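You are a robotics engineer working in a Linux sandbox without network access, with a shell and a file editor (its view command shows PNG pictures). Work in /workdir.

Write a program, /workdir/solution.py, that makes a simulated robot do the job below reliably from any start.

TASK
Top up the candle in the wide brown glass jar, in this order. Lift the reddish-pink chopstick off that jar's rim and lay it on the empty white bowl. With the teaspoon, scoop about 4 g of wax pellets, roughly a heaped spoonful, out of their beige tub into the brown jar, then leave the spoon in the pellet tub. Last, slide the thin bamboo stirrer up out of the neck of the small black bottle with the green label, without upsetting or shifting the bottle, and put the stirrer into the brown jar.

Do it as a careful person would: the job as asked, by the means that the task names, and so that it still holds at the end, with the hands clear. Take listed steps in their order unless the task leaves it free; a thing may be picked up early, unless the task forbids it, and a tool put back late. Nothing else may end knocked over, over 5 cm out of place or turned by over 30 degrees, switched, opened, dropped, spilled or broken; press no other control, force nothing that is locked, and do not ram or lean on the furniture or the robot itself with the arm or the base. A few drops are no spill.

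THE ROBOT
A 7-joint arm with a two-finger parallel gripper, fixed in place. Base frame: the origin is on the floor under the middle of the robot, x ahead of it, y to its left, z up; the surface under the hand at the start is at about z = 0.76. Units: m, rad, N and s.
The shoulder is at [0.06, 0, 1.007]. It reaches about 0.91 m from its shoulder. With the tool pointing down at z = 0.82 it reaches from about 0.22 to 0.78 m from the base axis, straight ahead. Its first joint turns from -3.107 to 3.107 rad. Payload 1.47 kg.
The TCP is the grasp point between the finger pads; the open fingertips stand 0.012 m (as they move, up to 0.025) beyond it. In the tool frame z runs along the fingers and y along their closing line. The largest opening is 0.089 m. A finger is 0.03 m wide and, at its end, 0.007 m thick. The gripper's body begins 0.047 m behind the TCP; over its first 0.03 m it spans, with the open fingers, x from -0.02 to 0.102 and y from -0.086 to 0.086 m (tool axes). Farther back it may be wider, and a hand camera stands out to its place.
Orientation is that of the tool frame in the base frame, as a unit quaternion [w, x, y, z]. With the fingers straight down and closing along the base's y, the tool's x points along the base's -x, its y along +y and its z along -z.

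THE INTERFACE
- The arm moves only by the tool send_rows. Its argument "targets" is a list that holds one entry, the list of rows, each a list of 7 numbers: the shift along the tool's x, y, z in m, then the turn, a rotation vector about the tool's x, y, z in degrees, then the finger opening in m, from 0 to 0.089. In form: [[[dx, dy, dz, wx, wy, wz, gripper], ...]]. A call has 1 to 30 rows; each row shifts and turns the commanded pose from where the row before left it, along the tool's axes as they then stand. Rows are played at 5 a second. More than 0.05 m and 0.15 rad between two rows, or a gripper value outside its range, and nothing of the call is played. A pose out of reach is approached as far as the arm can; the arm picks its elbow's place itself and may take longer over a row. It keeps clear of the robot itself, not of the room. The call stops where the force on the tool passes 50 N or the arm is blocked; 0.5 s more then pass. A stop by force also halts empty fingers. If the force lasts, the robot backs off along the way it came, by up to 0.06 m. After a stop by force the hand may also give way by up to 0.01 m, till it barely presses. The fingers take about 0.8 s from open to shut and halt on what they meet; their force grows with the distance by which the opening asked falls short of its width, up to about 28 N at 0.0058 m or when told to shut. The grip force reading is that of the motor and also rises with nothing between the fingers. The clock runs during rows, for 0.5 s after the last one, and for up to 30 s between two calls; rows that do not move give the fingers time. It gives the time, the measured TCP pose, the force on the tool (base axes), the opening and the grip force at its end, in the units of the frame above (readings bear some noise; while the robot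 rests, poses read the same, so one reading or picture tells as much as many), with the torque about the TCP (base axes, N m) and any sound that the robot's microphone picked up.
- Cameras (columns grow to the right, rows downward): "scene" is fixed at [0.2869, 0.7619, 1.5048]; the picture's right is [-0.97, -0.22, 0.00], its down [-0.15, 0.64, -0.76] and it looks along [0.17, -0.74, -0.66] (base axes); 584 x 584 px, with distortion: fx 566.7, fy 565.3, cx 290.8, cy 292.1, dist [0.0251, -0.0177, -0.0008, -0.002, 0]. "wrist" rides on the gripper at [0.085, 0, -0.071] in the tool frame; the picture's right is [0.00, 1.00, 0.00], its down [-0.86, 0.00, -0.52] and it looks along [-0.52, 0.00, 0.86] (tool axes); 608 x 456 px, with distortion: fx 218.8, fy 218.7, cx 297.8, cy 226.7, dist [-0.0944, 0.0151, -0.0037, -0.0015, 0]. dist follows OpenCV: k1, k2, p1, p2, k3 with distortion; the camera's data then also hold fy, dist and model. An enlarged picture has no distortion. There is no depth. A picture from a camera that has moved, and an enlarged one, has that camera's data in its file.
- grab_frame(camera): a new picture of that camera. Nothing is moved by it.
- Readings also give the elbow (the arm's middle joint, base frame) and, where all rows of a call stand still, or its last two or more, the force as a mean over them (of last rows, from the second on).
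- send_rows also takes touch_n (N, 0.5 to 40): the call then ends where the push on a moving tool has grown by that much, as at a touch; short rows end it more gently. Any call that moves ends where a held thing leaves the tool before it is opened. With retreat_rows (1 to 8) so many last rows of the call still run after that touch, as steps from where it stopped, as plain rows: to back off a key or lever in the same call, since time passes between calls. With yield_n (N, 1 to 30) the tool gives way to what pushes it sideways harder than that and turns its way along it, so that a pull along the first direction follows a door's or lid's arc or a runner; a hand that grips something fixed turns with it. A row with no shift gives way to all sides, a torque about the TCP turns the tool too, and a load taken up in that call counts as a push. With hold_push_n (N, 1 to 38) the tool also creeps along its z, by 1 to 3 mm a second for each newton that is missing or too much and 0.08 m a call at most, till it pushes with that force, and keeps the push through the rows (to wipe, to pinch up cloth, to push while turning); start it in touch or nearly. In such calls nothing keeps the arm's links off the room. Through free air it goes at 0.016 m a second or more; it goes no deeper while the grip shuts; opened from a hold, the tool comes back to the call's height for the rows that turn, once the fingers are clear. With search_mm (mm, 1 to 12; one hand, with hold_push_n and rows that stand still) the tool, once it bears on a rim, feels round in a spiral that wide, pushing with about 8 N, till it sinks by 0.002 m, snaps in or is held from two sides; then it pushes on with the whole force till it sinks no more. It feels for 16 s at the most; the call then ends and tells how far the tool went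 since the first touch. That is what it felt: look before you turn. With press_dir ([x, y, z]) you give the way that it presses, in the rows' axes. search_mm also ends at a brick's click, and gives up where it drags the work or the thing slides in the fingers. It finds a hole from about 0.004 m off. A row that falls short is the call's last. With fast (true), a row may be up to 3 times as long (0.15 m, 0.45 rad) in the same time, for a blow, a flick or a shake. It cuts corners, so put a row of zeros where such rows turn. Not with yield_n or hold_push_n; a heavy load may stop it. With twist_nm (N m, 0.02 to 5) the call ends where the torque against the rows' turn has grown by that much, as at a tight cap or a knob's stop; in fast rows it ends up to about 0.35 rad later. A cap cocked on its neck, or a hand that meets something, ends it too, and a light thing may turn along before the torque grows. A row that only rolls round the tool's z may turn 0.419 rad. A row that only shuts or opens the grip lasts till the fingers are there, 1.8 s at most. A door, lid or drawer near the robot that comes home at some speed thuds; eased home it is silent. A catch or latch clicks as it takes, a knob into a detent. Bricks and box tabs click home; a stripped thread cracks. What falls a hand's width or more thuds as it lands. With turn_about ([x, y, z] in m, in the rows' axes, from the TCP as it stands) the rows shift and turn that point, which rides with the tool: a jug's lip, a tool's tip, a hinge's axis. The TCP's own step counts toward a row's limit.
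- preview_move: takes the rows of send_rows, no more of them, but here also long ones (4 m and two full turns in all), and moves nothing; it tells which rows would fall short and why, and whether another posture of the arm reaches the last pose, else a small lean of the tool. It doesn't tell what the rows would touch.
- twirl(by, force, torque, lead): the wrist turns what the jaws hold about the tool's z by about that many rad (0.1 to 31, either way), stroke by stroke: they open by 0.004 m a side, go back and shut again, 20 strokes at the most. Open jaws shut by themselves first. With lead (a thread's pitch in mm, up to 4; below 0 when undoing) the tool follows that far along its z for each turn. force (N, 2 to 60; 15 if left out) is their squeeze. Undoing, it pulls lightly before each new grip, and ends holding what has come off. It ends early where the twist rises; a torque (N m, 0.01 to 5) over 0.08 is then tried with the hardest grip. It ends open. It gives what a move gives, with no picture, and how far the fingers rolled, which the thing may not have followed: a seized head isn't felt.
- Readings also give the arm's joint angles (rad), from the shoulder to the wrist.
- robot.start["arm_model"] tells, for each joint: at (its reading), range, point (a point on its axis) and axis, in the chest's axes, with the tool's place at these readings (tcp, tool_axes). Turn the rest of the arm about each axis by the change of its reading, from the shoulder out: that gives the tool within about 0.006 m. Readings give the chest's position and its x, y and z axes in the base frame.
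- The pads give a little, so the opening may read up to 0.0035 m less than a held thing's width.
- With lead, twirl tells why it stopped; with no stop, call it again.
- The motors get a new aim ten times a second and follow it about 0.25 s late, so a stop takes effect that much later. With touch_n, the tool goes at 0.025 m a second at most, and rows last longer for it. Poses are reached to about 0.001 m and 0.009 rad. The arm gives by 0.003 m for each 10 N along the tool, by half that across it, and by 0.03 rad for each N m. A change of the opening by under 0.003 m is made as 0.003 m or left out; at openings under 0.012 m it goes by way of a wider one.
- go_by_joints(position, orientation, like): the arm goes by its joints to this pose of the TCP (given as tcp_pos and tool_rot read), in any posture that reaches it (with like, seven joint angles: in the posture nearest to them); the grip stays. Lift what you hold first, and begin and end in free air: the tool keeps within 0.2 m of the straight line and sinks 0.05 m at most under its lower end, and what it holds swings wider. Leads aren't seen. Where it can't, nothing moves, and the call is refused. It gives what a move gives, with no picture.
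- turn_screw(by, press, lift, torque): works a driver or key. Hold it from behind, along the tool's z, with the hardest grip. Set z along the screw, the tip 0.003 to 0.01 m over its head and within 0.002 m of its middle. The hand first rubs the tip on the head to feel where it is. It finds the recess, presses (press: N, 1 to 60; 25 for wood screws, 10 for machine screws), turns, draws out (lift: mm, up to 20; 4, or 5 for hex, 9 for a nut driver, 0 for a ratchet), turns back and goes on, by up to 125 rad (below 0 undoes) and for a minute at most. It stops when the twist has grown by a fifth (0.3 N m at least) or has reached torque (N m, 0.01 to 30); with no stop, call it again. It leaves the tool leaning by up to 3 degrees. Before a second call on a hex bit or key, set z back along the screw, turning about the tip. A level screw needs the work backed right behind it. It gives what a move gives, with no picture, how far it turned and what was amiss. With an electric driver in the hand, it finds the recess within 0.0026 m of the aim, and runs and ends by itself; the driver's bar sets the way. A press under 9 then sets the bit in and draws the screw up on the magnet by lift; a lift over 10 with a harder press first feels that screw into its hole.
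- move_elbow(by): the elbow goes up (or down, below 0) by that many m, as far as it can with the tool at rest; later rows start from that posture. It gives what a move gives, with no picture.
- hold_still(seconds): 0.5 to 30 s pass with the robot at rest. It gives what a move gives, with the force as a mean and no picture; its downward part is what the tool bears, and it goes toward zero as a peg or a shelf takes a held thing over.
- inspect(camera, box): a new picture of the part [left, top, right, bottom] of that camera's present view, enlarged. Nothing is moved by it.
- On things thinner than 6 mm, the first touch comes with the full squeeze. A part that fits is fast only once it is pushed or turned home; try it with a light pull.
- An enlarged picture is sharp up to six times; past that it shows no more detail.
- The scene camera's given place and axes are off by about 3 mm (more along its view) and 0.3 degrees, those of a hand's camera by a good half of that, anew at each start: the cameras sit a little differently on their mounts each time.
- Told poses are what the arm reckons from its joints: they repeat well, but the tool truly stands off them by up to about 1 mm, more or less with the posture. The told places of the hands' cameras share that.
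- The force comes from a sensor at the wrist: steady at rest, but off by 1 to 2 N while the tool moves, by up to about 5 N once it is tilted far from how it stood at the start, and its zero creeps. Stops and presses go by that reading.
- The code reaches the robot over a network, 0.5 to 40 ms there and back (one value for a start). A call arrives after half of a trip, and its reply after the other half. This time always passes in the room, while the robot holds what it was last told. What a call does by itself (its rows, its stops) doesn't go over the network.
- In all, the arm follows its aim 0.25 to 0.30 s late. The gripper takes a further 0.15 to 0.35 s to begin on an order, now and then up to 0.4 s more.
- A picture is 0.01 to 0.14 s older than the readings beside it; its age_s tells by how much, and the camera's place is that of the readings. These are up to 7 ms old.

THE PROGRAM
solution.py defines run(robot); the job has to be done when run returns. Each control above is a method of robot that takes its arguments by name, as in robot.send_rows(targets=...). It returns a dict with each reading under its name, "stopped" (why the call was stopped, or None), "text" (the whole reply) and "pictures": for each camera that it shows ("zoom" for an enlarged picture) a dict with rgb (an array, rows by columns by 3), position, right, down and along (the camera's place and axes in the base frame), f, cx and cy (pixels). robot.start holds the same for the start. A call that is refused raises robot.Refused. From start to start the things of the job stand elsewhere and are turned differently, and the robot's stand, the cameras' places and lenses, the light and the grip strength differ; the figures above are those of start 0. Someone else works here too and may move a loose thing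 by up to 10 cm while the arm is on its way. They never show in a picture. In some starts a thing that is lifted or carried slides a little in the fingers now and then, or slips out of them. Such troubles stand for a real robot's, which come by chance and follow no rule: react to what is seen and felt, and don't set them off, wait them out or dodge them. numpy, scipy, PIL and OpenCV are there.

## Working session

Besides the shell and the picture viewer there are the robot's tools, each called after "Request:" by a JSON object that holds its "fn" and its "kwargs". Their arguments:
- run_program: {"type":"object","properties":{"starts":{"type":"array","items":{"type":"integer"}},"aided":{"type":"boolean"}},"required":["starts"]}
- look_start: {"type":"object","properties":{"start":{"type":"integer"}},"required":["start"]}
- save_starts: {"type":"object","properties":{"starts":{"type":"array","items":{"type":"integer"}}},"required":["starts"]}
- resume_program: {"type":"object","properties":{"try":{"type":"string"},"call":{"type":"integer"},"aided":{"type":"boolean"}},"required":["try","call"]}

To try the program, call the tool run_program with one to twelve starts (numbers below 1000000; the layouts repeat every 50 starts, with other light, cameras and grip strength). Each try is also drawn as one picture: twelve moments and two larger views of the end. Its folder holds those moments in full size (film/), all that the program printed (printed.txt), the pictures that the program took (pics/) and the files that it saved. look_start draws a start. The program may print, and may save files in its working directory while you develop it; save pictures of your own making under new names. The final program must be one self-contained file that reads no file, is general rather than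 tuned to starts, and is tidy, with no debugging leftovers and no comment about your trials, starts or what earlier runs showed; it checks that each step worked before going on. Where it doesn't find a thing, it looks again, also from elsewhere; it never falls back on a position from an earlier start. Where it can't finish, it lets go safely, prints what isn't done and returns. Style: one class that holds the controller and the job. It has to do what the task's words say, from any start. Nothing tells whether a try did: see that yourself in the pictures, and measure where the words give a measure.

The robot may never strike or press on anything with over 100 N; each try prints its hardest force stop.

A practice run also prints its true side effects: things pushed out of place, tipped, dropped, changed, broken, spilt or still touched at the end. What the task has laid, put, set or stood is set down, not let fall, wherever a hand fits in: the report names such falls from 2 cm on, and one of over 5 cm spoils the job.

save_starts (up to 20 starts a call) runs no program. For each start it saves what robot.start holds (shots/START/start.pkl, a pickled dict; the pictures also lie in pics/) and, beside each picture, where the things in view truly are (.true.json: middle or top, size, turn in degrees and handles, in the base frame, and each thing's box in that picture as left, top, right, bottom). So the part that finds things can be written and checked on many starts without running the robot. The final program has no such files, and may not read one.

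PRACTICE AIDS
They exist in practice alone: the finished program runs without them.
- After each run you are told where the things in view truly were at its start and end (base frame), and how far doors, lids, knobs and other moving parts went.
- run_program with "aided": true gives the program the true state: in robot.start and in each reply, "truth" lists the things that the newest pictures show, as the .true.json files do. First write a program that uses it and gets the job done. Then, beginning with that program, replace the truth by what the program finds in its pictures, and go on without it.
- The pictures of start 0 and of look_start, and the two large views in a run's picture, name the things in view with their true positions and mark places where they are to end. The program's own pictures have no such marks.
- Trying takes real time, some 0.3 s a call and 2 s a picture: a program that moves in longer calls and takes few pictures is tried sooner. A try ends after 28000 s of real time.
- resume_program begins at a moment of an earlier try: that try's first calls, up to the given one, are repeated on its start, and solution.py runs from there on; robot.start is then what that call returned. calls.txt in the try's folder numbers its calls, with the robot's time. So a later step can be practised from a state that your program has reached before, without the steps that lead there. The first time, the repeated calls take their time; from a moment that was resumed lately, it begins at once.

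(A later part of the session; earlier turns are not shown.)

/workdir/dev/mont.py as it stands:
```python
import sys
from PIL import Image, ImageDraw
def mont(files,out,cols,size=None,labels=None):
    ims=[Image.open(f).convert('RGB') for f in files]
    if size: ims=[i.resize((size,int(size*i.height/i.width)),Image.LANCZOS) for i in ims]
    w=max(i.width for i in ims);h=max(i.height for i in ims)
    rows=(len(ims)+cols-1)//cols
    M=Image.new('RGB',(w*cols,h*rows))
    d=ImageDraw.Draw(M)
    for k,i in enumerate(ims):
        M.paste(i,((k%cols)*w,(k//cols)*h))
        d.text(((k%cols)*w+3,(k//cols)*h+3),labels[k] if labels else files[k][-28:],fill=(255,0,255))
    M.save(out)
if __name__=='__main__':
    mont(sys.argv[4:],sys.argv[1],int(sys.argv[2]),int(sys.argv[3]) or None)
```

Request:
{"fn": "run_program", "kwargs": {"starts": [4028,4020,4021,4033,4001,4004,4005,4009,4010,4011,4013,4014]}}

```text
start 4028: the program ran to its end; ended at 215 s after 134 calls; force stops 0; side effects: none; picture: runs/036_start4028/film.png
truly, at the start (base frame, m): rosewood chopstick middle [0.602, -0.334, 0.843], turned 77.0 degrees; weighing bowl middle [0.583, -0.518, 0.788], turned -77.0 degrees; teaspoon middle [0.246, -0.101, 0.767], turned -111.0 degrees; wax pellet tub middle [0.386, -0.117, 0.804], turned -53.0 degrees; amber candle jar middle [0.609, -0.357, 0.817], turned -90.0 degrees; bamboo stirrer middle [0.762, -0.136, 0.838], turned 78.0 degrees; oil bottle middle [0.763, -0.13, 0.79], turned -102.0 degrees
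truly, at the end (base frame, m): rosewood chopstick middle [0.57, -0.519, 0.82], turned -180.0 degrees; weighing bowl middle [0.583, -0.518, 0.788], turned -77.0 degrees; teaspoon middle [0.369, -0.107, 0.839], turned -30.0 degrees; wax pellet tub middle [0.387, -0.117, 0.804], turned -53.0 degrees; amber candle jar middle [0.609, -0.357, 0.817], turned -90.0 degrees; bamboo stirrer middle [0.616, -0.369, 0.812], turned -167.0 degrees; oil bottle middle [0.763, -0.13, 0.79], turned -102.0 degrees; rose petal middle [0.562, -0.251, 0.763], turned 11.0 degrees; rose petal middle [0.571, -0.245, 0.763], turned -80.0 degrees; rose petal middle [0.529, -0.246, 0.763], turned 8.0 degrees; rose petal middle [0.587, -0.252, 0.763], turned -57.0 degrees; rose petal middle [0.544, -0.232, 0.763], turned 6.0 degrees; rose bud middle [0.651, -0.276, 0.765], turned -79.0 degrees; rose bud middle [0.66, -0.288, 0.765], turned -78.0 degrees; rose bud middle [0.656, -0.265, 0.766], turned 105.0 degrees; dark chopstick middle [0.791, -0.312, 0.851], turned 45.0 degrees
truly, parts that move: lighter key slides from 0 (shut) to 4 (open) mm: -0 at the start, -0 to -0 on the way, -0 at the end; right table drawer slides from 0 (shut) to 320 (open) mm: 0 at the start, 0 to 0 on the way, 0 at the end
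The job is done.

start 4020: the program ran to its end; ended at 294 s after 207 calls; force stops 0; side effects: none; picture: runs/036_start4020/film.png
truly, at the start (base frame, m): rosewood chopstick middle [0.473, -0.45, 0.843], turned 33.0 degrees; weighing bowl middle [0.422, -0.689, 0.788], turned -92.0 degrees; teaspoon middle [0.504, 0.019, 0.767], turned -127.0 degrees; wax pellet tub middle [0.178, -0.337, 0.804], turned -79.0 degrees; amber candle jar middle [0.461, -0.471, 0.817], turned -135.0 degrees; bamboo stirrer middle [0.726, -0.422, 0.838], turned 33.0 degrees; oil bottle middle [0.731, -0.419, 0.79], turned -147.0 degrees; rose petal middle [0.52, -0.381, 0.763], turned -102.0 degrees; star anise middle [0.634, -0.361, 0.768], turned -104.0 degrees; rose bud middle [0.577, -0.443, 0.769], turned -6.0 degrees
truly, at the end (base frame, m): rosewood chopstick middle [0.413, -0.681, 0.82], turned 135.0 degrees; weighing bowl middle [0.422, -0.689, 0.788], turned -92.0 degrees; teaspoon middle [0.157, -0.333, 0.839], turned -6.0 degrees; wax pellet tub middle [0.181, -0.337, 0.804], turned -80.0 degrees; amber candle jar middle [0.461, -0.471, 0.817], turned -135.0 degrees; bamboo stirrer middle [0.466, -0.483, 0.812], turned 179.0 degrees; oil bottle middle [0.731, -0.419, 0.79], turned -147.0 degrees; rose petal middle [0.503, -0.362, 0.763], turned -34.0 degrees; rose petal middle [0.483, -0.336, 0.763], turned -37.0 degrees; rose petal middle [0.513, -0.365, 0.763], turned -125.0 degrees; rose petal middle [0.52, -0.381, 0.763], turned -102.0 degrees; rose petal middle [0.503, -0.337, 0.763], turned -39.0 degrees; rose bud middle [0.549, -0.443, 0.765], turned -124.0 degrees; rose bud middle [0.546, -0.458, 0.765], turned -123.0 degrees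; rose bud middle [0.56, -0.438, 0.766], turned 60.0 degrees; dark chopstick middle [0.622, -0.568, 0.851], turned 0.0 degrees
truly, parts that move: lighter key slides from 0 (shut) to 4 (open) mm: -0 at the start, -0 to -0 on the way, -0 at the end; kitchen scale tare button slides from 0 (shut) to 2 (open) mm: -0 at the start, -0 to -0 on the way, -0 at the end
Trying to spoon the pellets into the jar: the spoon slipped out of the fingers.
The job is done.

start 4021: the program ran to its end; ended at 225 s after 134 calls; force stops 0; side effects: none; picture: runs/036_start4021/film.png
truly, at the start (base frame, m): rosewood chopstick middle [0.652, -0.184, 0.843], turned 77.0 degrees; weighing bowl middle [0.709, -0.389, 0.788], turned -57.0 degrees; teaspoon middle [0.41, 0.164, 0.767], turned -53.0 degrees; wax pellet tub middle [0.351, -0.246, 0.804], turned -117.0 degrees; amber candle jar middle [0.659, -0.207, 0.817], turned -90.0 degrees; bamboo stirrer middle [0.812, 0.014, 0.838], turned 78.0 degrees; oil bottle middle [0.813, 0.02, 0.79], turned -102.0 degrees; rose petal middle [0.579, -0.096, 0.763], turned 8.0 degrees
truly, at the end (base frame, m): rosewood chopstick middle [0.698, -0.386, 0.82], turned 165.0 degrees; weighing bowl middle [0.709, -0.389, 0.788], turned -57.0 degrees; teaspoon middle [0.334, -0.24, 0.84], turned -20.0 degrees; wax pellet tub middle [0.352, -0.251, 0.804], turned -116.0 degrees; amber candle jar middle [0.659, -0.207, 0.817], turned -90.0 degrees; bamboo stirrer middle [0.665, -0.2, 0.811], turned -63.0 degrees; oil bottle middle [0.813, 0.021, 0.79], turned -102.0 degrees; rose petal middle [0.612, -0.101, 0.763], turned 11.0 degrees; rose petal middle [0.579, -0.096, 0.763], turned 8.0 degrees; rose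 petal middle [0.621, -0.096, 0.763], turned -80.0 degrees; rose petal middle [0.637, -0.102, 0.763], turned -57.0 degrees; rose petal middle [0.594, -0.083, 0.763], turned 6.0 degrees; rose bud middle [0.701, -0.126, 0.765], turned -79.0 degrees; rose bud middle [0.71, -0.138, 0.765], turned -78.0 degrees; rose bud middle [0.706, -0.115, 0.766], turned 105.0 degrees; dark chopstick middle [0.841, -0.162, 0.851], turned 45.0 degrees
truly, parts that move: lighter key slides from 0 (shut) to 4 (open) mm: -0 at the start, -0 to -0 on the way, -0 at the end
The job is done.

start 4033: the program ran to its end; ended at 219 s after 171 calls; force stops 0; side effects: none; picture: runs/036_start4033/film.png
truly, at the start (base frame, m): rosewood chopstick middle [0.234, 0.652, 0.843], turned 168.0 degrees; weighing bowl middle [0.431, 0.747, 0.788], turned 112.0 degrees; teaspoon middle [0.043, 0.336, 0.767], turned -157.0 degrees; wax pellet tub middle [0.427, 0.338, 0.804], turned 12.0 degrees; amber candle jar middle [0.257, 0.659, 0.817], turned 0.0 degrees; bamboo stirrer middle [0.035, 0.812, 0.838], turned 168.0 degrees; oil bottle middle [0.029, 0.813, 0.79], turned -12.0 degrees
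truly, at the end (base frame, m): rosewood chopstick middle [0.419, 0.747, 0.82], turned 179.0 degrees; weighing bowl middle [0.431, 0.747, 0.788], turned 111.0 degrees; teaspoon middle [0.42, 0.318, 0.839], turned 74.0 degrees; wax pellet tub middle [0.428, 0.338, 0.804], turned 12.0 degrees; amber candle jar middle [0.257, 0.659, 0.817], turned 0.0 degrees; bamboo stirrer middle [0.261, 0.673, 0.812], turned -175.0 degrees; oil bottle middle [0.029, 0.813, 0.79], turned -12.0 degrees; rose petal middle [0.151, 0.612, 0.763], turned 101.0 degrees; rose petal middle [0.146, 0.579, 0.763], turned 98.0 degrees; rose petal middle [0.192, 0.671, 0.762], turned 97.0 degrees; rose petal middle [0.145, 0.621, 0.763], turned 10.0 degrees; rose petal middle [0.152, 0.637, 0.763], turned 33.0 degrees; rose petal middle [0.132, 0.594, 0.763], turned 96.0 degrees; rose bud middle [0.175, 0.701, 0.765], turned 11.0 degrees; rose bud middle [0.188, 0.71, 0.765], turned 12.0 degrees; rose bud middle [0.164, 0.706, 0.766], turned -165.0 degrees
The job is done.

start 4001: the program ran to its end; ended at 211 s after 128 calls; force stops 0; side effects: none; picture: runs/036_start4001/film.png
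truly, at the start (base frame, m): rosewood chopstick middle [0.284, 0.702, 0.843], turned 168.0 degrees; weighing bowl middle [0.46, 0.579, 0.788], turned -98.0 degrees; teaspoon middle [0.054, 0.541, 0.767], turned -74.0 degrees; wax pellet tub middle [0.43, 0.399, 0.804], turned -155.0 degrees; amber candle jar middle [0.307, 0.709, 0.817], turned 0.0 degrees; bamboo stirrer middle [0.085, 0.862, 0.838], turned 168.0 degrees; oil bottle middle [0.079, 0.863, 0.79], turned -12.0 degrees; rose petal middle [0.196, 0.629, 0.763], turned 98.0 degrees
truly, at the end (base frame, m): rosewood chopstick middle [0.463, 0.57, 0.82], turned -75.0 degrees; weighing bowl middle [0.46, 0.579, 0.788], turned -98.0 degrees; teaspoon middle [0.423, 0.381, 0.838], turned 72.0 degrees; wax pellet tub middle [0.43, 0.399, 0.804], turned -155.0 degrees; amber candle jar middle [0.307, 0.709, 0.817], turned 0.0 degrees; bamboo stirrer middle [0.314, 0.702, 0.812], turned -165.0 degrees; oil bottle middle [0.079, 0.863, 0.79], turned -12.0 degrees; rose petal middle [0.201, 0.662, 0.763], turned 101.0 degrees; rose petal middle [0.196, 0.629, 0.763], turned 98.0 degrees; rose petal middle [0.195, 0.671, 0.763], turned 10.0 degrees; rose petal middle [0.202, 0.687, 0.763], turned 33.0 degrees; rose petal middle [0.182, 0.644, 0.763], turned 96.0 degrees; rose bud middle [0.225, 0.751, 0.765], turned 11.0 degrees; rose bud middle [0.238, 0.76, 0.765], turned 12.0 degrees; rose bud middle [0.214, 0.756, 0.766], turned -165.0 degrees; dark chopstick middle [0.262, 0.891, 0.851], turned 135.0 degrees
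The job is done.

start 4004: the program ran to its end; ended at 225 s after 134 calls; force stops 0; side effects: none; picture: runs/036_start4004/film.png
truly, at the start (base frame, m): rosewood chopstick middle [0.602, -0.284, 0.843], turned 77.0 degrees; weighing bowl middle [0.497, -0.462, 0.788], turned 3.0 degrees; teaspoon middle [0.471, -0.276, 0.767], turned -136.0 degrees; wax pellet tub middle [0.281, -0.336, 0.804], turned 131.0 degrees; amber candle jar middle [0.609, -0.307, 0.817], turned -90.0 degrees; bamboo stirrer middle [0.762, -0.086, 0.838], turned 78.0 degrees; oil bottle middle [0.763, -0.08, 0.79], turned -102.0 degrees; rose petal middle [0.529, -0.196, 0.763], turned 8.0 degrees; rose petal middle [0.544, -0.182, 0.763], turned 6.0 degrees; rose petal middle [0.562, -0.201, 0.763], turned 11.0 degrees; rose petal middle [0.571, -0.195, 0.763], turned -80.0 degrees; rose petal middle [0.587, -0.202, 0.763], turned -57.0 degrees; rose petal middle [0.624, -0.109, 0.763], turned -102.0 degrees; star anise middle [0.644, -0.091, 0.765], turned -102.0 degrees; star anise middle [0.654, -0.107, 0.768], turned -59.0 degrees; star anise middle [0.657, -0.082, 0.765], turned -106.0 degrees
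truly, at the end (base frame, m): rosewood chopstick middle [0.485, -0.461, 0.82], turned 165.0 degrees; weighing bowl middle [0.497, -0.462, 0.788], turned 3.0 degrees; teaspoon middle [0.263, -0.326, 0.839], turned -28.0 degrees; wax pellet tub middle [0.281, -0.337, 0.804], turned 131.0 degrees; amber candle jar middle [0.609, -0.307, 0.817], turned -90.0 degrees; bamboo stirrer middle [0.608, -0.298, 0.811], turned -19.0 degrees; oil bottle middle [0.763, -0.079, 0.79], turned -102.0 degrees; rose petal middle [0.562, -0.201, 0.763], turned 11.0 degrees; rose petal middle [0.529, -0.196, 0.763], turned 8.0 degrees; rose petal middle [0.571, -0.195, 0.763], turned -80.0 degrees; rose petal middle [0.587, -0.202, 0.763], turned -57.0 degrees; rose petal middle [0.544, -0.182, 0.763], turned 6.0 degrees; rose bud middle [0.651, -0.226, 0.765], turned -79.0 degrees; rose bud middle [0.66, -0.238, 0.765], turned -78.0 degrees; rose bud middle [0.656, -0.215, 0.766], turned 105.0 degrees; dark chopstick middle [0.791, -0.262, 0.851], turned 45.0 degrees
The job is done.

start 4005: the program ran to its end; ended at 210 s after 160 calls; force stops 0; side effects: none; picture: runs/036_start4005/film.png
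truly, at the start (base frame, m): rosewood chopstick middle [0.234, 0.652, 0.843], turned 168.0 degrees; weighing bowl middle [0.433, 0.678, 0.788], turned -176.0 degrees; teaspoon middle [0.223, 0.441, 0.767], turned 0.0 degrees; wax pellet tub middle [0.453, 0.418, 0.804], turned -147.0 degrees; amber candle jar middle [0.257, 0.659, 0.817], turned 0.0 degrees; bamboo stirrer middle [0.035, 0.812, 0.838], turned 168.0 degrees; oil bottle middle [0.029, 0.813, 0.79], turned -12.0 degrees; rose petal middle [0.146, 0.579, 0.763], turned 98.0 degrees; rose petal middle [0.151, 0.612, 0.763], turned 101.0 degrees; rose petal middle [0.145, 0.621, 0.763], turned 10.0 degrees; rose petal middle [0.152, 0.637, 0.763], turned 33.0 degrees
truly, at the end (base frame, m): rosewood chopstick middle [0.431, 0.667, 0.82], turned -89.0 degrees; weighing bowl middle [0.433, 0.678, 0.788], turned -176.0 degrees; teaspoon middle [0.446, 0.398, 0.839], turned 76.0 degrees; wax pellet tub middle [0.455, 0.418, 0.804], turned -147.0 degrees; amber candle jar middle [0.257, 0.659, 0.817], turned 0.0 degrees; bamboo stirrer middle [0.269, 0.656, 0.812], turned 92.0 degrees; oil bottle middle [0.029, 0.813, 0.79], turned -12.0 degrees; rose petal middle [0.151, 0.612, 0.763], turned 101.0 degrees; rose petal middle [0.146, 0.579, 0.763], turned 98.0 degrees; rose petal middle [0.145, 0.621, 0.763], turned 10.0 degrees; rose petal middle [0.152, 0.637, 0.763], turned 33.0 degrees; rose petal middle [0.132, 0.594, 0.763], turned 96.0 degrees; rose bud middle [0.175, 0.701, 0.765], turned 11.0 degrees; rose bud middle [0.188, 0.71, 0.765], turned 12.0 degrees; rose bud middle [0.164, 0.706, 0.766], turned -165.0 degrees; dark chopstick middle [0.212, 0.841, 0.851], turned 135.0 degrees
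The job is done.

start 4009: the program ran to its end; ended at 206 s after 128 calls; force stops 0; side effects: none; picture: runs/036_start4009/film.png
truly, at the start (base frame, m): rosewood chopstick middle [0.284, 0.652, 0.843], turned 168.0 degrees; weighing bowl middle [0.473, 0.658, 0.788], turned -57.0 degrees; teaspoon middle [0.049, 0.478, 0.767], turned 24.0 degrees; wax pellet tub middle [0.209, 0.336, 0.804], turned -88.0 degrees; amber candle jar middle [0.307, 0.659, 0.817], turned 0.0 degrees; bamboo stirrer middle [0.085, 0.812, 0.838], turned 168.0 degrees; oil bottle middle [0.079, 0.813, 0.79], turned -12.0 degrees; lighter key middle [-0.262, 0.575, 0.78], slid to -0.0 (shut 0.0, open 0.004); candle lighter middle [-0.237, 0.575, 0.769], turned 0.0 degrees; rose candle middle [-0.068, 0.755, 0.801], turned 8.0 degrees; rose petal middle [0.109, 0.674, 0.763], turned -12.0 degrees; wicked jar middle [-0.24, 0.69, 0.816], turned 0.0 degrees; star anise middle [0.09, 0.694, 0.765], turned -12.0 degrees; star anise middle [0.068, 0.708, 0.767], turned 17.0 degrees; star anise middle [0.082, 0.707, 0.765], turned -16.0 degrees; rose petal middle [0.196, 0.579, 0.763], turned 98.0 degrees
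truly, at the end (base frame, m): rosewood chopstick middle [0.471, 0.645, 0.82], turned -105.0 degrees; weighing bowl middle [0.473, 0.658, 0.788], turned -57.0 degrees; teaspoon middle [0.203, 0.316, 0.839], turned 70.0 degrees; wax pellet tub middle [0.211, 0.337, 0.804], turned -88.0 degrees; amber candle jar middle [0.307, 0.659, 0.817], turned 0.0 degrees; bamboo stirrer middle [0.302, 0.67, 0.812], turned 8.0 degrees; oil bottle middle [0.08, 0.813, 0.79], turned -12.0 degrees; rose petal middle [0.201, 0.612, 0.763], turned 101.0 degrees; rose petal middle [0.196, 0.579, 0.763], turned 98.0 degrees; rose petal middle [0.195, 0.621, 0.763], turned 10.0 degrees; rose petal middle [0.202, 0.637, 0.763], turned 33.0 degrees; rose petal middle [0.182, 0.594, 0.763], turned 96.0 degrees; rose bud middle [0.225, 0.701, 0.765], turned 11.0 degrees; rose bud middle [0.238, 0.71, 0.765], turned 12.0 degrees; rose bud middle [0.214, 0.706, 0.766], turned -165.0 degrees; dark chopstick middle [0.262, 0.841, 0.851], turned 135.0 degrees
truly, parts that move: lighter key slides from 0 (shut) to 4 (open) mm: -0 at the start, -0 to -0 on the way, -0 at the end
The job is done.

start 4010: the program ran to its end; ended at 221 s after 134 calls; force stops 0; side effects: none; picture: runs/036_start4010/film.png
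truly, at the start (base frame, m): rosewood chopstick middle [0.652, -0.284, 0.843], turned 78.0 degrees; weighing bowl middle [0.578, -0.472, 0.788], turned 117.0 degrees; teaspoon middle [0.34, 0.057, 0.767], turned -141.0 degrees; wax pellet tub middle [0.332, -0.433, 0.804], turned -170.0 degrees; amber candle jar middle [0.659, -0.307, 0.817], turned -90.0 degrees; bamboo stirrer middle [0.812, -0.085, 0.838], turned 78.0 degrees; oil bottle middle [0.813, -0.079, 0.79], turned -102.0 degrees; rose petal middle [0.579, -0.196, 0.763], turned 8.0 degrees; rose petal middle [0.612, -0.201, 0.763], turned 11.0 degrees; rose petal middle [0.621, -0.195, 0.763], turned -80.0 degrees; rose petal middle [0.637, -0.202, 0.763], turned -57.0 degrees
truly, at the end (base frame, m): rosewood chopstick middle [0.567, -0.468, 0.82], turned 165.0 degrees; weighing bowl middle [0.578, -0.472, 0.788], turned 117.0 degrees; teaspoon middle [0.31, -0.429, 0.839], turned -5.0 degrees; wax pellet tub middle [0.332, -0.433, 0.804], turned -170.0 degrees; amber candle jar middle [0.659, -0.307, 0.817], turned -90.0 degrees; bamboo stirrer middle [0.672, -0.317, 0.812], turned -145.0 degrees; oil bottle middle [0.813, -0.079, 0.79], turned -102.0 degrees; rose petal middle [0.612, -0.201, 0.763], turned 11.0 degrees; rose petal middle [0.579, -0.196, 0.763], turned 8.0 degrees; rose petal middle [0.621, -0.195, 0.763], turned -80.0 degrees; rose petal middle [0.637, -0.202, 0.763], turned -57.0 degrees; rose petal middle [0.594, -0.182, 0.763], turned 6.0 degrees; rose bud middle [0.701, -0.225, 0.765], turned -79.0 degrees; rose bud middle [0.71, -0.238, 0.765], turned -78.0 degrees; rose bud middle [0.706, -0.214, 0.766], turned 105.0 degrees; dark chopstick middle [0.841, -0.262,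 0.851], turned 45.0 degrees
truly, parts that move: lighter key slides from 0 (shut) to 4 (open) mm: -0 at the start, -0 to -0 on the way, -0 at the end
The job is done.

start 4011: the program ran to its end; ended at 204 s after 128 calls; force stops 0; side effects: none; picture: runs/036_start4011/film.png
truly, at the start (base frame, m): rosewood chopstick middle [0.602, -0.234, 0.843], turned 77.0 degrees; weighing bowl middle [0.59, -0.427, 0.788], turned -120.0 degrees; teaspoon middle [0.364, 0.089, 0.767], turned -55.0 degrees; wax pellet tub middle [0.423, -0.12, 0.804], turned 133.0 degrees; amber candle jar middle [0.609, -0.257, 0.817], turned -90.0 degrees; bamboo stirrer middle [0.762, -0.036, 0.838], turned 78.0 degrees; oil bottle middle [0.763, -0.03, 0.79], turned -102.0 degrees; rose petal middle [0.529, -0.146, 0.763], turned 8.0 degrees; rose petal middle [0.624, -0.059, 0.763], turned -102.0 degrees; rose petal middle [0.562, -0.151, 0.763], turned 11.0 degrees; star anise middle [0.644, -0.041, 0.765], turned -102.0 degrees; rose petal middle [0.571, -0.145, 0.763], turned -80.0 degrees; lighter key middle [0.525, 0.312, 0.78], slid to -0.0 (shut 0.0, open 0.004); star anise middle [0.658, -0.018, 0.767], turned -73.0 degrees; star anise middle [0.657, -0.032, 0.765], turned -106.0 degrees; star anise middle [0.654, -0.057, 0.768], turned -59.0 degrees
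truly, at the end (base frame, m): rosewood chopstick middle [0.578, -0.427, 0.82], turned -180.0 degrees; weighing bowl middle [0.59, -0.427, 0.788], turned -120.0 degrees; teaspoon middle [0.404, -0.111, 0.838], turned -22.0 degrees; wax pellet tub middle [0.426, -0.117, 0.804], turned 133.0 degrees; amber candle jar middle [0.609, -0.257, 0.817], turned -90.0 degrees; bamboo stirrer middle [0.615, -0.264, 0.811], turned -164.0 degrees; oil bottle middle [0.763, -0.03, 0.79], turned -102.0 degrees; rose petal middle [0.562, -0.151, 0.763], turned 11.0 degrees; rose petal middle [0.529, -0.146, 0.763], turned 8.0 degrees; rose petal middle [0.571, -0.145, 0.763], turned -80.0 degrees; rose petal middle [0.587, -0.152, 0.763], turned -57.0 degrees; rose petal middle [0.544, -0.132, 0.763], turned 6.0 degrees; rose bud middle [0.651, -0.176, 0.765], turned -79.0 degrees; rose bud middle [0.66, -0.188, 0.765], turned -78.0 degrees; rose bud middle [0.656, -0.165, 0.766], turned 105.0 degrees; dark chopstick middle [0.791, -0.212, 0.851], turned 45.0 degrees
truly, parts that move: lighter key slides from 0 (shut) to 4 (open) mm: -0 at the start, -0 to -0 on the way, -0 at the end
The job is done.

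start 4013: the program ran to its end; ended at 208 s after 132 calls; force stops 0; side effects: none; picture: runs/036_start4013/film.png
truly, at the start (base frame, m): rosewood chopstick middle [0.284, 0.652, 0.843], turned 168.0 degrees; weighing bowl middle [0.49, 0.588, 0.788], turned -50.0 degrees; teaspoon middle [0.133, 0.364, 0.767], turned 50.0 degrees; wax pellet tub middle [0.425, 0.411, 0.804], turned -173.0 degrees; amber candle jar middle [0.307, 0.659, 0.817], turned 0.0 degrees; bamboo stirrer middle [0.085, 0.812, 0.838], turned 168.0 degrees; oil bottle middle [0.079, 0.813, 0.79], turned -12.0 degrees
truly, at the end (base frame, m): rosewood chopstick middle [0.491, 0.568, 0.82], turned -90.0 degrees; weighing bowl middle [0.49, 0.588, 0.788], turned -50.0 degrees; teaspoon middle [0.418, 0.392, 0.839], turned 76.0 degrees; wax pellet tub middle [0.425, 0.411, 0.804], turned -173.0 degrees; amber candle jar middle [0.307, 0.659, 0.817], turned 0.0 degrees; bamboo stirrer middle [0.316, 0.658, 0.811], turned 108.0 degrees; oil bottle middle [0.079, 0.813, 0.79], turned -12.0 degrees; rose petal middle [0.201, 0.612, 0.763], turned 101.0 degrees; rose petal middle [0.196, 0.579, 0.763], turned 98.0 degrees; rose petal middle [0.195, 0.621, 0.763], turned 10.0 degrees; rose petal middle [0.202, 0.637, 0.763], turned 33.0 degrees; rose petal middle [0.242, 0.671, 0.762], turned 97.0 degrees; rose petal middle [0.182, 0.594, 0.763], turned 96.0 degrees; rose bud middle [0.225, 0.701, 0.765], turned 11.0 degrees; rose bud middle [0.238, 0.71, 0.765], turned 12.0 degrees; rose bud middle [0.214, 0.706, 0.766], turned -165.0 degrees
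The job is done.

start 4014: the program ran to its end; ended at 207 s after 131 calls; force stops 0; side effects: none; picture: runs/036_start4014/film.png
truly, at the start (base frame, m): rosewood chopstick middle [0.284, 0.652, 0.843], turned 168.0 degrees; weighing bowl middle [0.462, 0.542, 0.788], turned -14.0 degrees; teaspoon middle [0.104, 0.348, 0.767], turned 117.0 degrees; wax pellet tub middle [0.253, 0.428, 0.804], turned -55.0 degrees; amber candle jar middle [0.307, 0.659, 0.817], turned 0.0 degrees; bamboo stirrer middle [0.085, 0.812, 0.838], turned 168.0 degrees; oil bottle middle [0.079, 0.813, 0.79], turned -12.0 degrees; lighter key middle [-0.262, 0.575, 0.78], slid to -0.0 (shut 0.0, open 0.004); candle lighter middle [-0.237, 0.575, 0.769], turned 0.0 degrees; wicked jar middle [-0.24, 0.69, 0.816], turned 0.0 degrees; kitchen scale tare button middle [-0.36, 0.644, 0.779], slid to -0.0 (shut 0.0, open 0.002); rose candle middle [-0.068, 0.755, 0.801], turned 8.0 degrees
truly, at the end (base frame, m): rosewood chopstick middle [0.459, 0.529, 0.82], turned -105.0 degrees; weighing bowl middle [0.462, 0.542, 0.788], turned -14.0 degrees; teaspoon middle [0.248, 0.408, 0.84], turned 76.0 degrees; wax pellet tub middle [0.253, 0.428, 0.804], turned -55.0 degrees; amber candle jar middle [0.307, 0.659, 0.817], turned 0.0 degrees; bamboo stirrer middle [0.314, 0.651, 0.811], turned -166.0 degrees; oil bottle middle [0.079, 0.813, 0.79], turned -12.0 degrees; rose petal middle [0.201, 0.612, 0.763], turned 101.0 degrees; rose petal middle [0.196, 0.579, 0.763], turned 98.0 degrees; rose petal middle [0.195, 0.621, 0.763], turned 10.0 degrees; rose petal middle [0.202, 0.637, 0.763], turned 33.0 degrees; rose petal middle [0.182, 0.594, 0.763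], turned 96.0 degrees; rose bud middle [0.225, 0.701, 0.765], turned 11.0 degrees; rose bud middle [0.238, 0.71, 0.765], turned 12.0 degrees; rose bud middle [0.214, 0.706, 0.766], turned -165.0 degrees; dark chopstick middle [0.262, 0.841, 0.851], turned 135.0 degrees
truly, parts that move: lighter key slides from 0 (shut) to 4 (open) mm: -0 at the start, -0 to -0 on the way, -0 at the end; kitchen scale tare button slides from 0 (shut) to 2 (open) mm: -0 at the start, -0 to -0 on the way, -0 at the end
The job is done.
```

```bash
cd /workdir; cmp solution.py dev/final_4.py && echo same; cat dev/ends.py; cd dev; OMP_NUM_THREADS=1 python3 ends.py 036; grep -il "blocked" ../runs/036_*/calls.txt; head -c 900 ../runs/036_start4020/calls.txt
```

```text
same
# montage of the last wrist picture (jar crop) and the last scene frame of unaided runs
from pv import *
from mont import mont
import glob,json
F=[];L=[];G=[]
for d in sorted(glob.glob(f'/workdir/runs/{sys.argv[1]}_*')):
    f=sorted(glob.glob(d+'/pics/*_wrist.png'))[-1]; im=cv2.imread(f); p=json.load(open(f[:-4]+'.json')); p['rgb']=im[...,::-1].copy(); p=develop(p)
    c=p['position']+np.array([0,0,-0.3]); v,c=vessels_in(p,'jar',c,0.15)[0]
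    u,w=project(p,np.r_[c,TABLE+.04][None]); u,w=int(u[0]),int(w[0]); o=f'/tmp/e{len(F)}.png'
    cv2.imwrite(o,np.clip(im[max(0,w-72):w+72,u-72:u+72]*1.4,0,255).astype(np.uint8)); F.append(o); L.append(d[-9:])
    G.append(sorted(glob.glob(d+'/film/*.png'))[-1])
mont(F,'/workdir/dev/m1.png',4,380,L); mont(G,'/workdir/dev/m2.png',4,390,L)
1 3.7 s go_by_joints
2 3.7 s grab_frame
3 4.1 s grab_frame
4 6.5 s go_by_joints
5 8.9 s go_by_joints
6 11.7 s go_by_joints
7 11.7 s grab_frame
8 15.1 s go_by_joints
9 15.1 s grab_frame
10 18.2 s go_by_joints
11 18.2 s grab_frame
12 19.2 s go_by_joints
13 19.3 s grab_frame
14 21.6 s go_by_joints
15 21.6 s grab_frame
16 23.9 s send_rows
17 27.0 s go_by_joints
18 27.0 s preview_move
19 28.3 s send_rows
20 28.3 s grab_frame
21 30.5 s send_rows
22 30.5 s grab_frame
23 33.0 s send_rows
24 34.5 s send_rows
25 36.7 s send_rows
26 38.0 s send_rows
27 38.2 s preview_move
28 44.8 s send_rows
29 44.8 s grab_frame
30 48.0 s send_rows
31 48.0 s grab_frame
32 51.0 s send_rows
33 52.2 s send_rows
34 53.5 s send_rows
35 54.5 s hold_still
36 56.7 s send_rows
37 58.2 s send_rows
38 59.7 s go_by_joints
39 59.7 s grab_frame
40 61.0 s go_by_joints
41 61.0 s grab_frame
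42 64.0 s go_by_joints
43 64.0 s grab_fra
```

View /workdir/dev/m1.png

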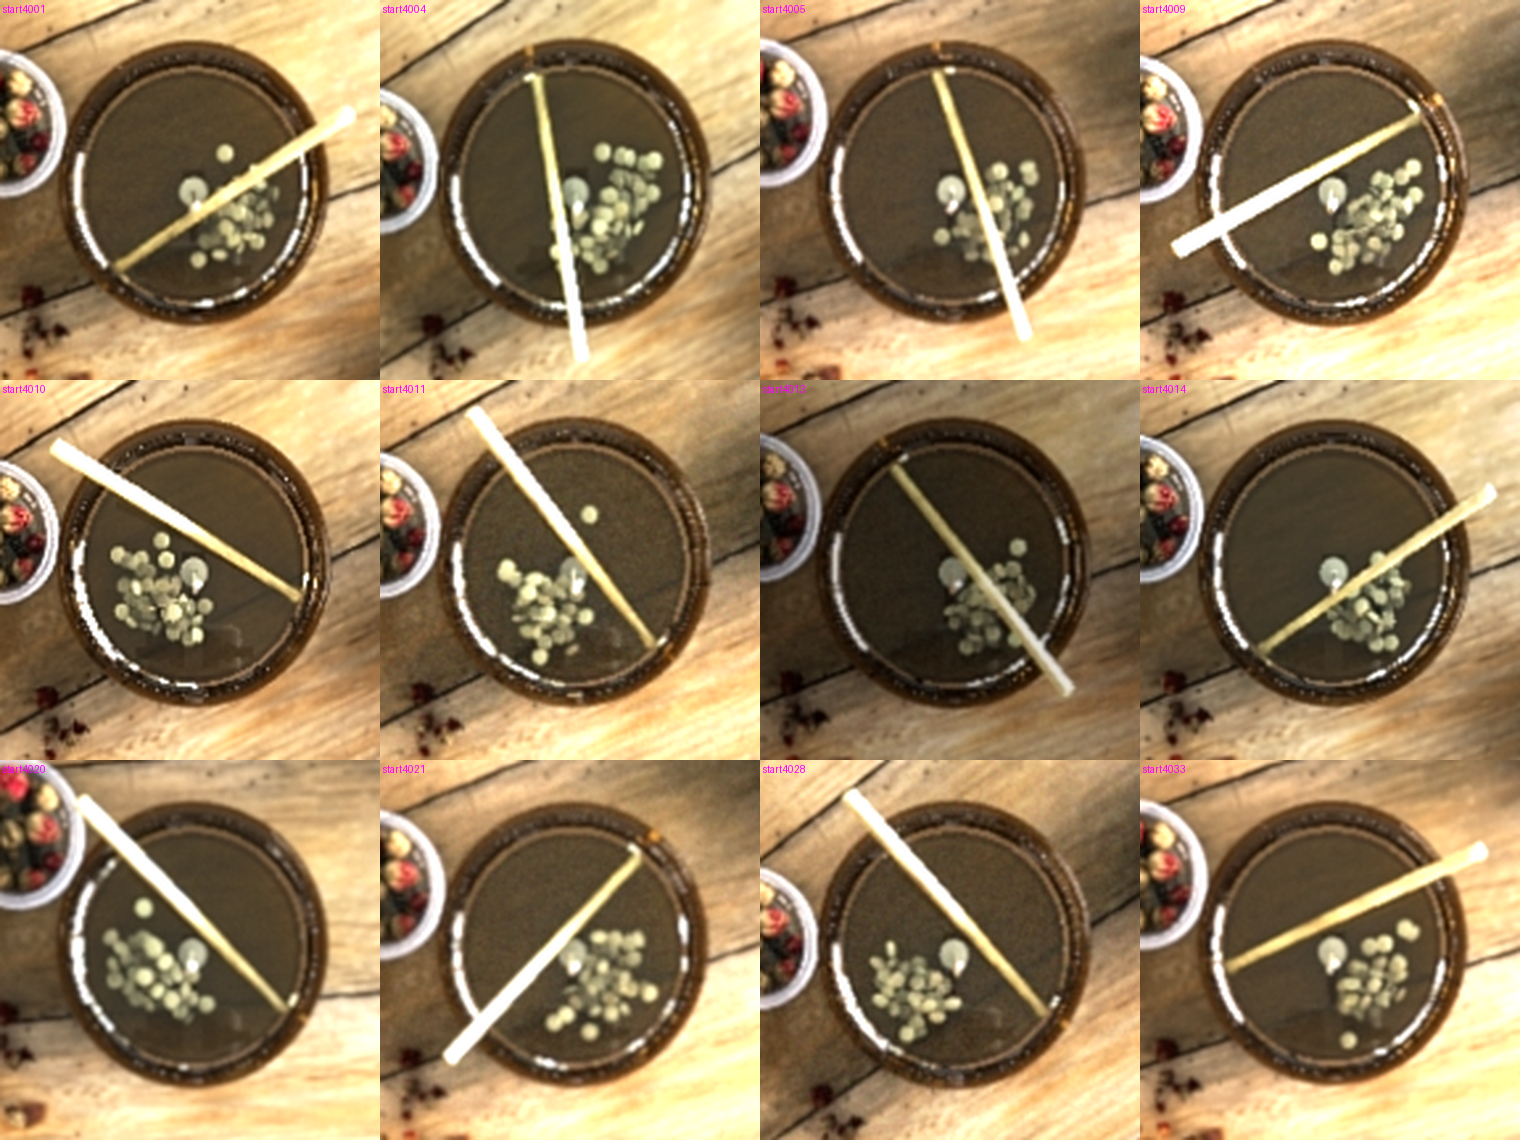

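View /workdir/dev/m2.png

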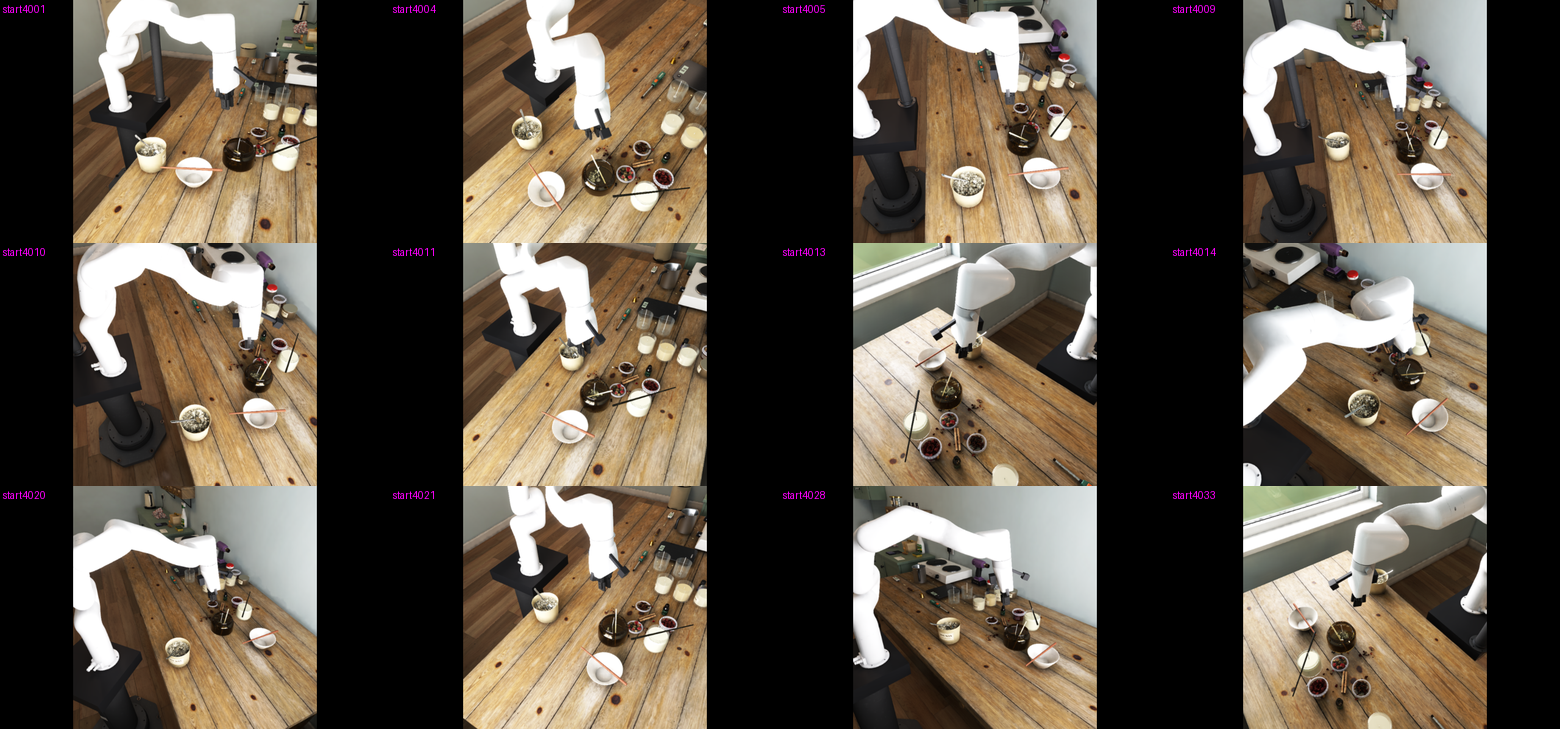

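```bash
cd /workdir; sed -n '48,150p' runs/036_start4020/calls.txt | awk '{printf "%s:%s:%s ", $1,$2,substr($4,1,4)}'; echo; sed -n 48,56p runs/036_start4020/calls.txt | cut -c1-160
```

```text
48:73.1:go_b 49:76.8:go_b 50:79.5:go_b 51:79.5:grab 52:81.9:send 53:85.3:go_b 54:85.3:prev 55:86.9:send 56:86.9:grab 57:89.7:send 58:89.7:grab 59:91.1:send 60:92.9:send 61:93.7:send 62:95.0:send 63:96.2:send 64:97.3:send 65:97.3:grab 66:97.5:prev 67:99.0:send 68:100.5:send 69:102.1:send 70:103.5:send 71:106.4:go_b 72:106.4:grab 73:108.7:go_b 74:108.7:grab 75:110.9:go_b 76:114.0:go_b 77:115.8:go_b 78:115.8:grab 79:118.3:send 80:121.6:go_b 81:121.6:prev 82:123.1:send 83:123.2:grab 84:126.0:send 85:126.0:grab 86:128.3:send 87:130.5:send 88:131.4:send 89:133.2:send 90:134.9:go_b 91:134.9:prev 92:136.5:send 93:136.5:grab 94:140.1:send 95:140.1:grab 96:143.3:send 97:145.5:send 98:147.1:send 99:148.8:send 100:149.7:go_b 101:149.7:prev 102:151.3:send 103:151.3:grab 104:154.1:send 105:154.1:grab 106:155.3:send 107:157.2:send 108:158.0:send 109:159.6:send 110:160.7:send 111:161.9:send 112:161.9:grab 113:162.1:prev 114:168.6:send 115:170.0:send 116:170.0:grab 117:170.1:grab 118:174.4:send 119:181.0:send 120:185.2:send 121:191.7:send 122:191.7:grab 123:198.6:send 124:200.7:send 125:202.2:hold 126:206.5:send 127:207.7:send 128:209.7:go_b 129:209.7:grab 130:209.8:prev 131:214.8:send 132:214.8:grab 133:214.9:prev 134:217.5:send 135:217.5:grab 136:217.6:grab 137:221.3:send 138:225.1:send 139:226.4:send 140:227.4:hold 141:229.6:send 142:231.2:send 143:233.1:go_b 144:236.6:go_b 145:239.6:go_b 146:239.6:grab 147:240.7:go_b 148:240.7:grab 149:243.5:go_b 150:243.5:grab 
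48 73.1 s go_by_joints
49 76.8 s go_by_joints
50 79.5 s go_by_joints
51 79.5 s grab_frame
52 81.9 s send_rows
53 85.3 s go_by_joints
54 85.3 s preview_move
55 86.9 s send_rows
56 86.9 s grab_frame
```

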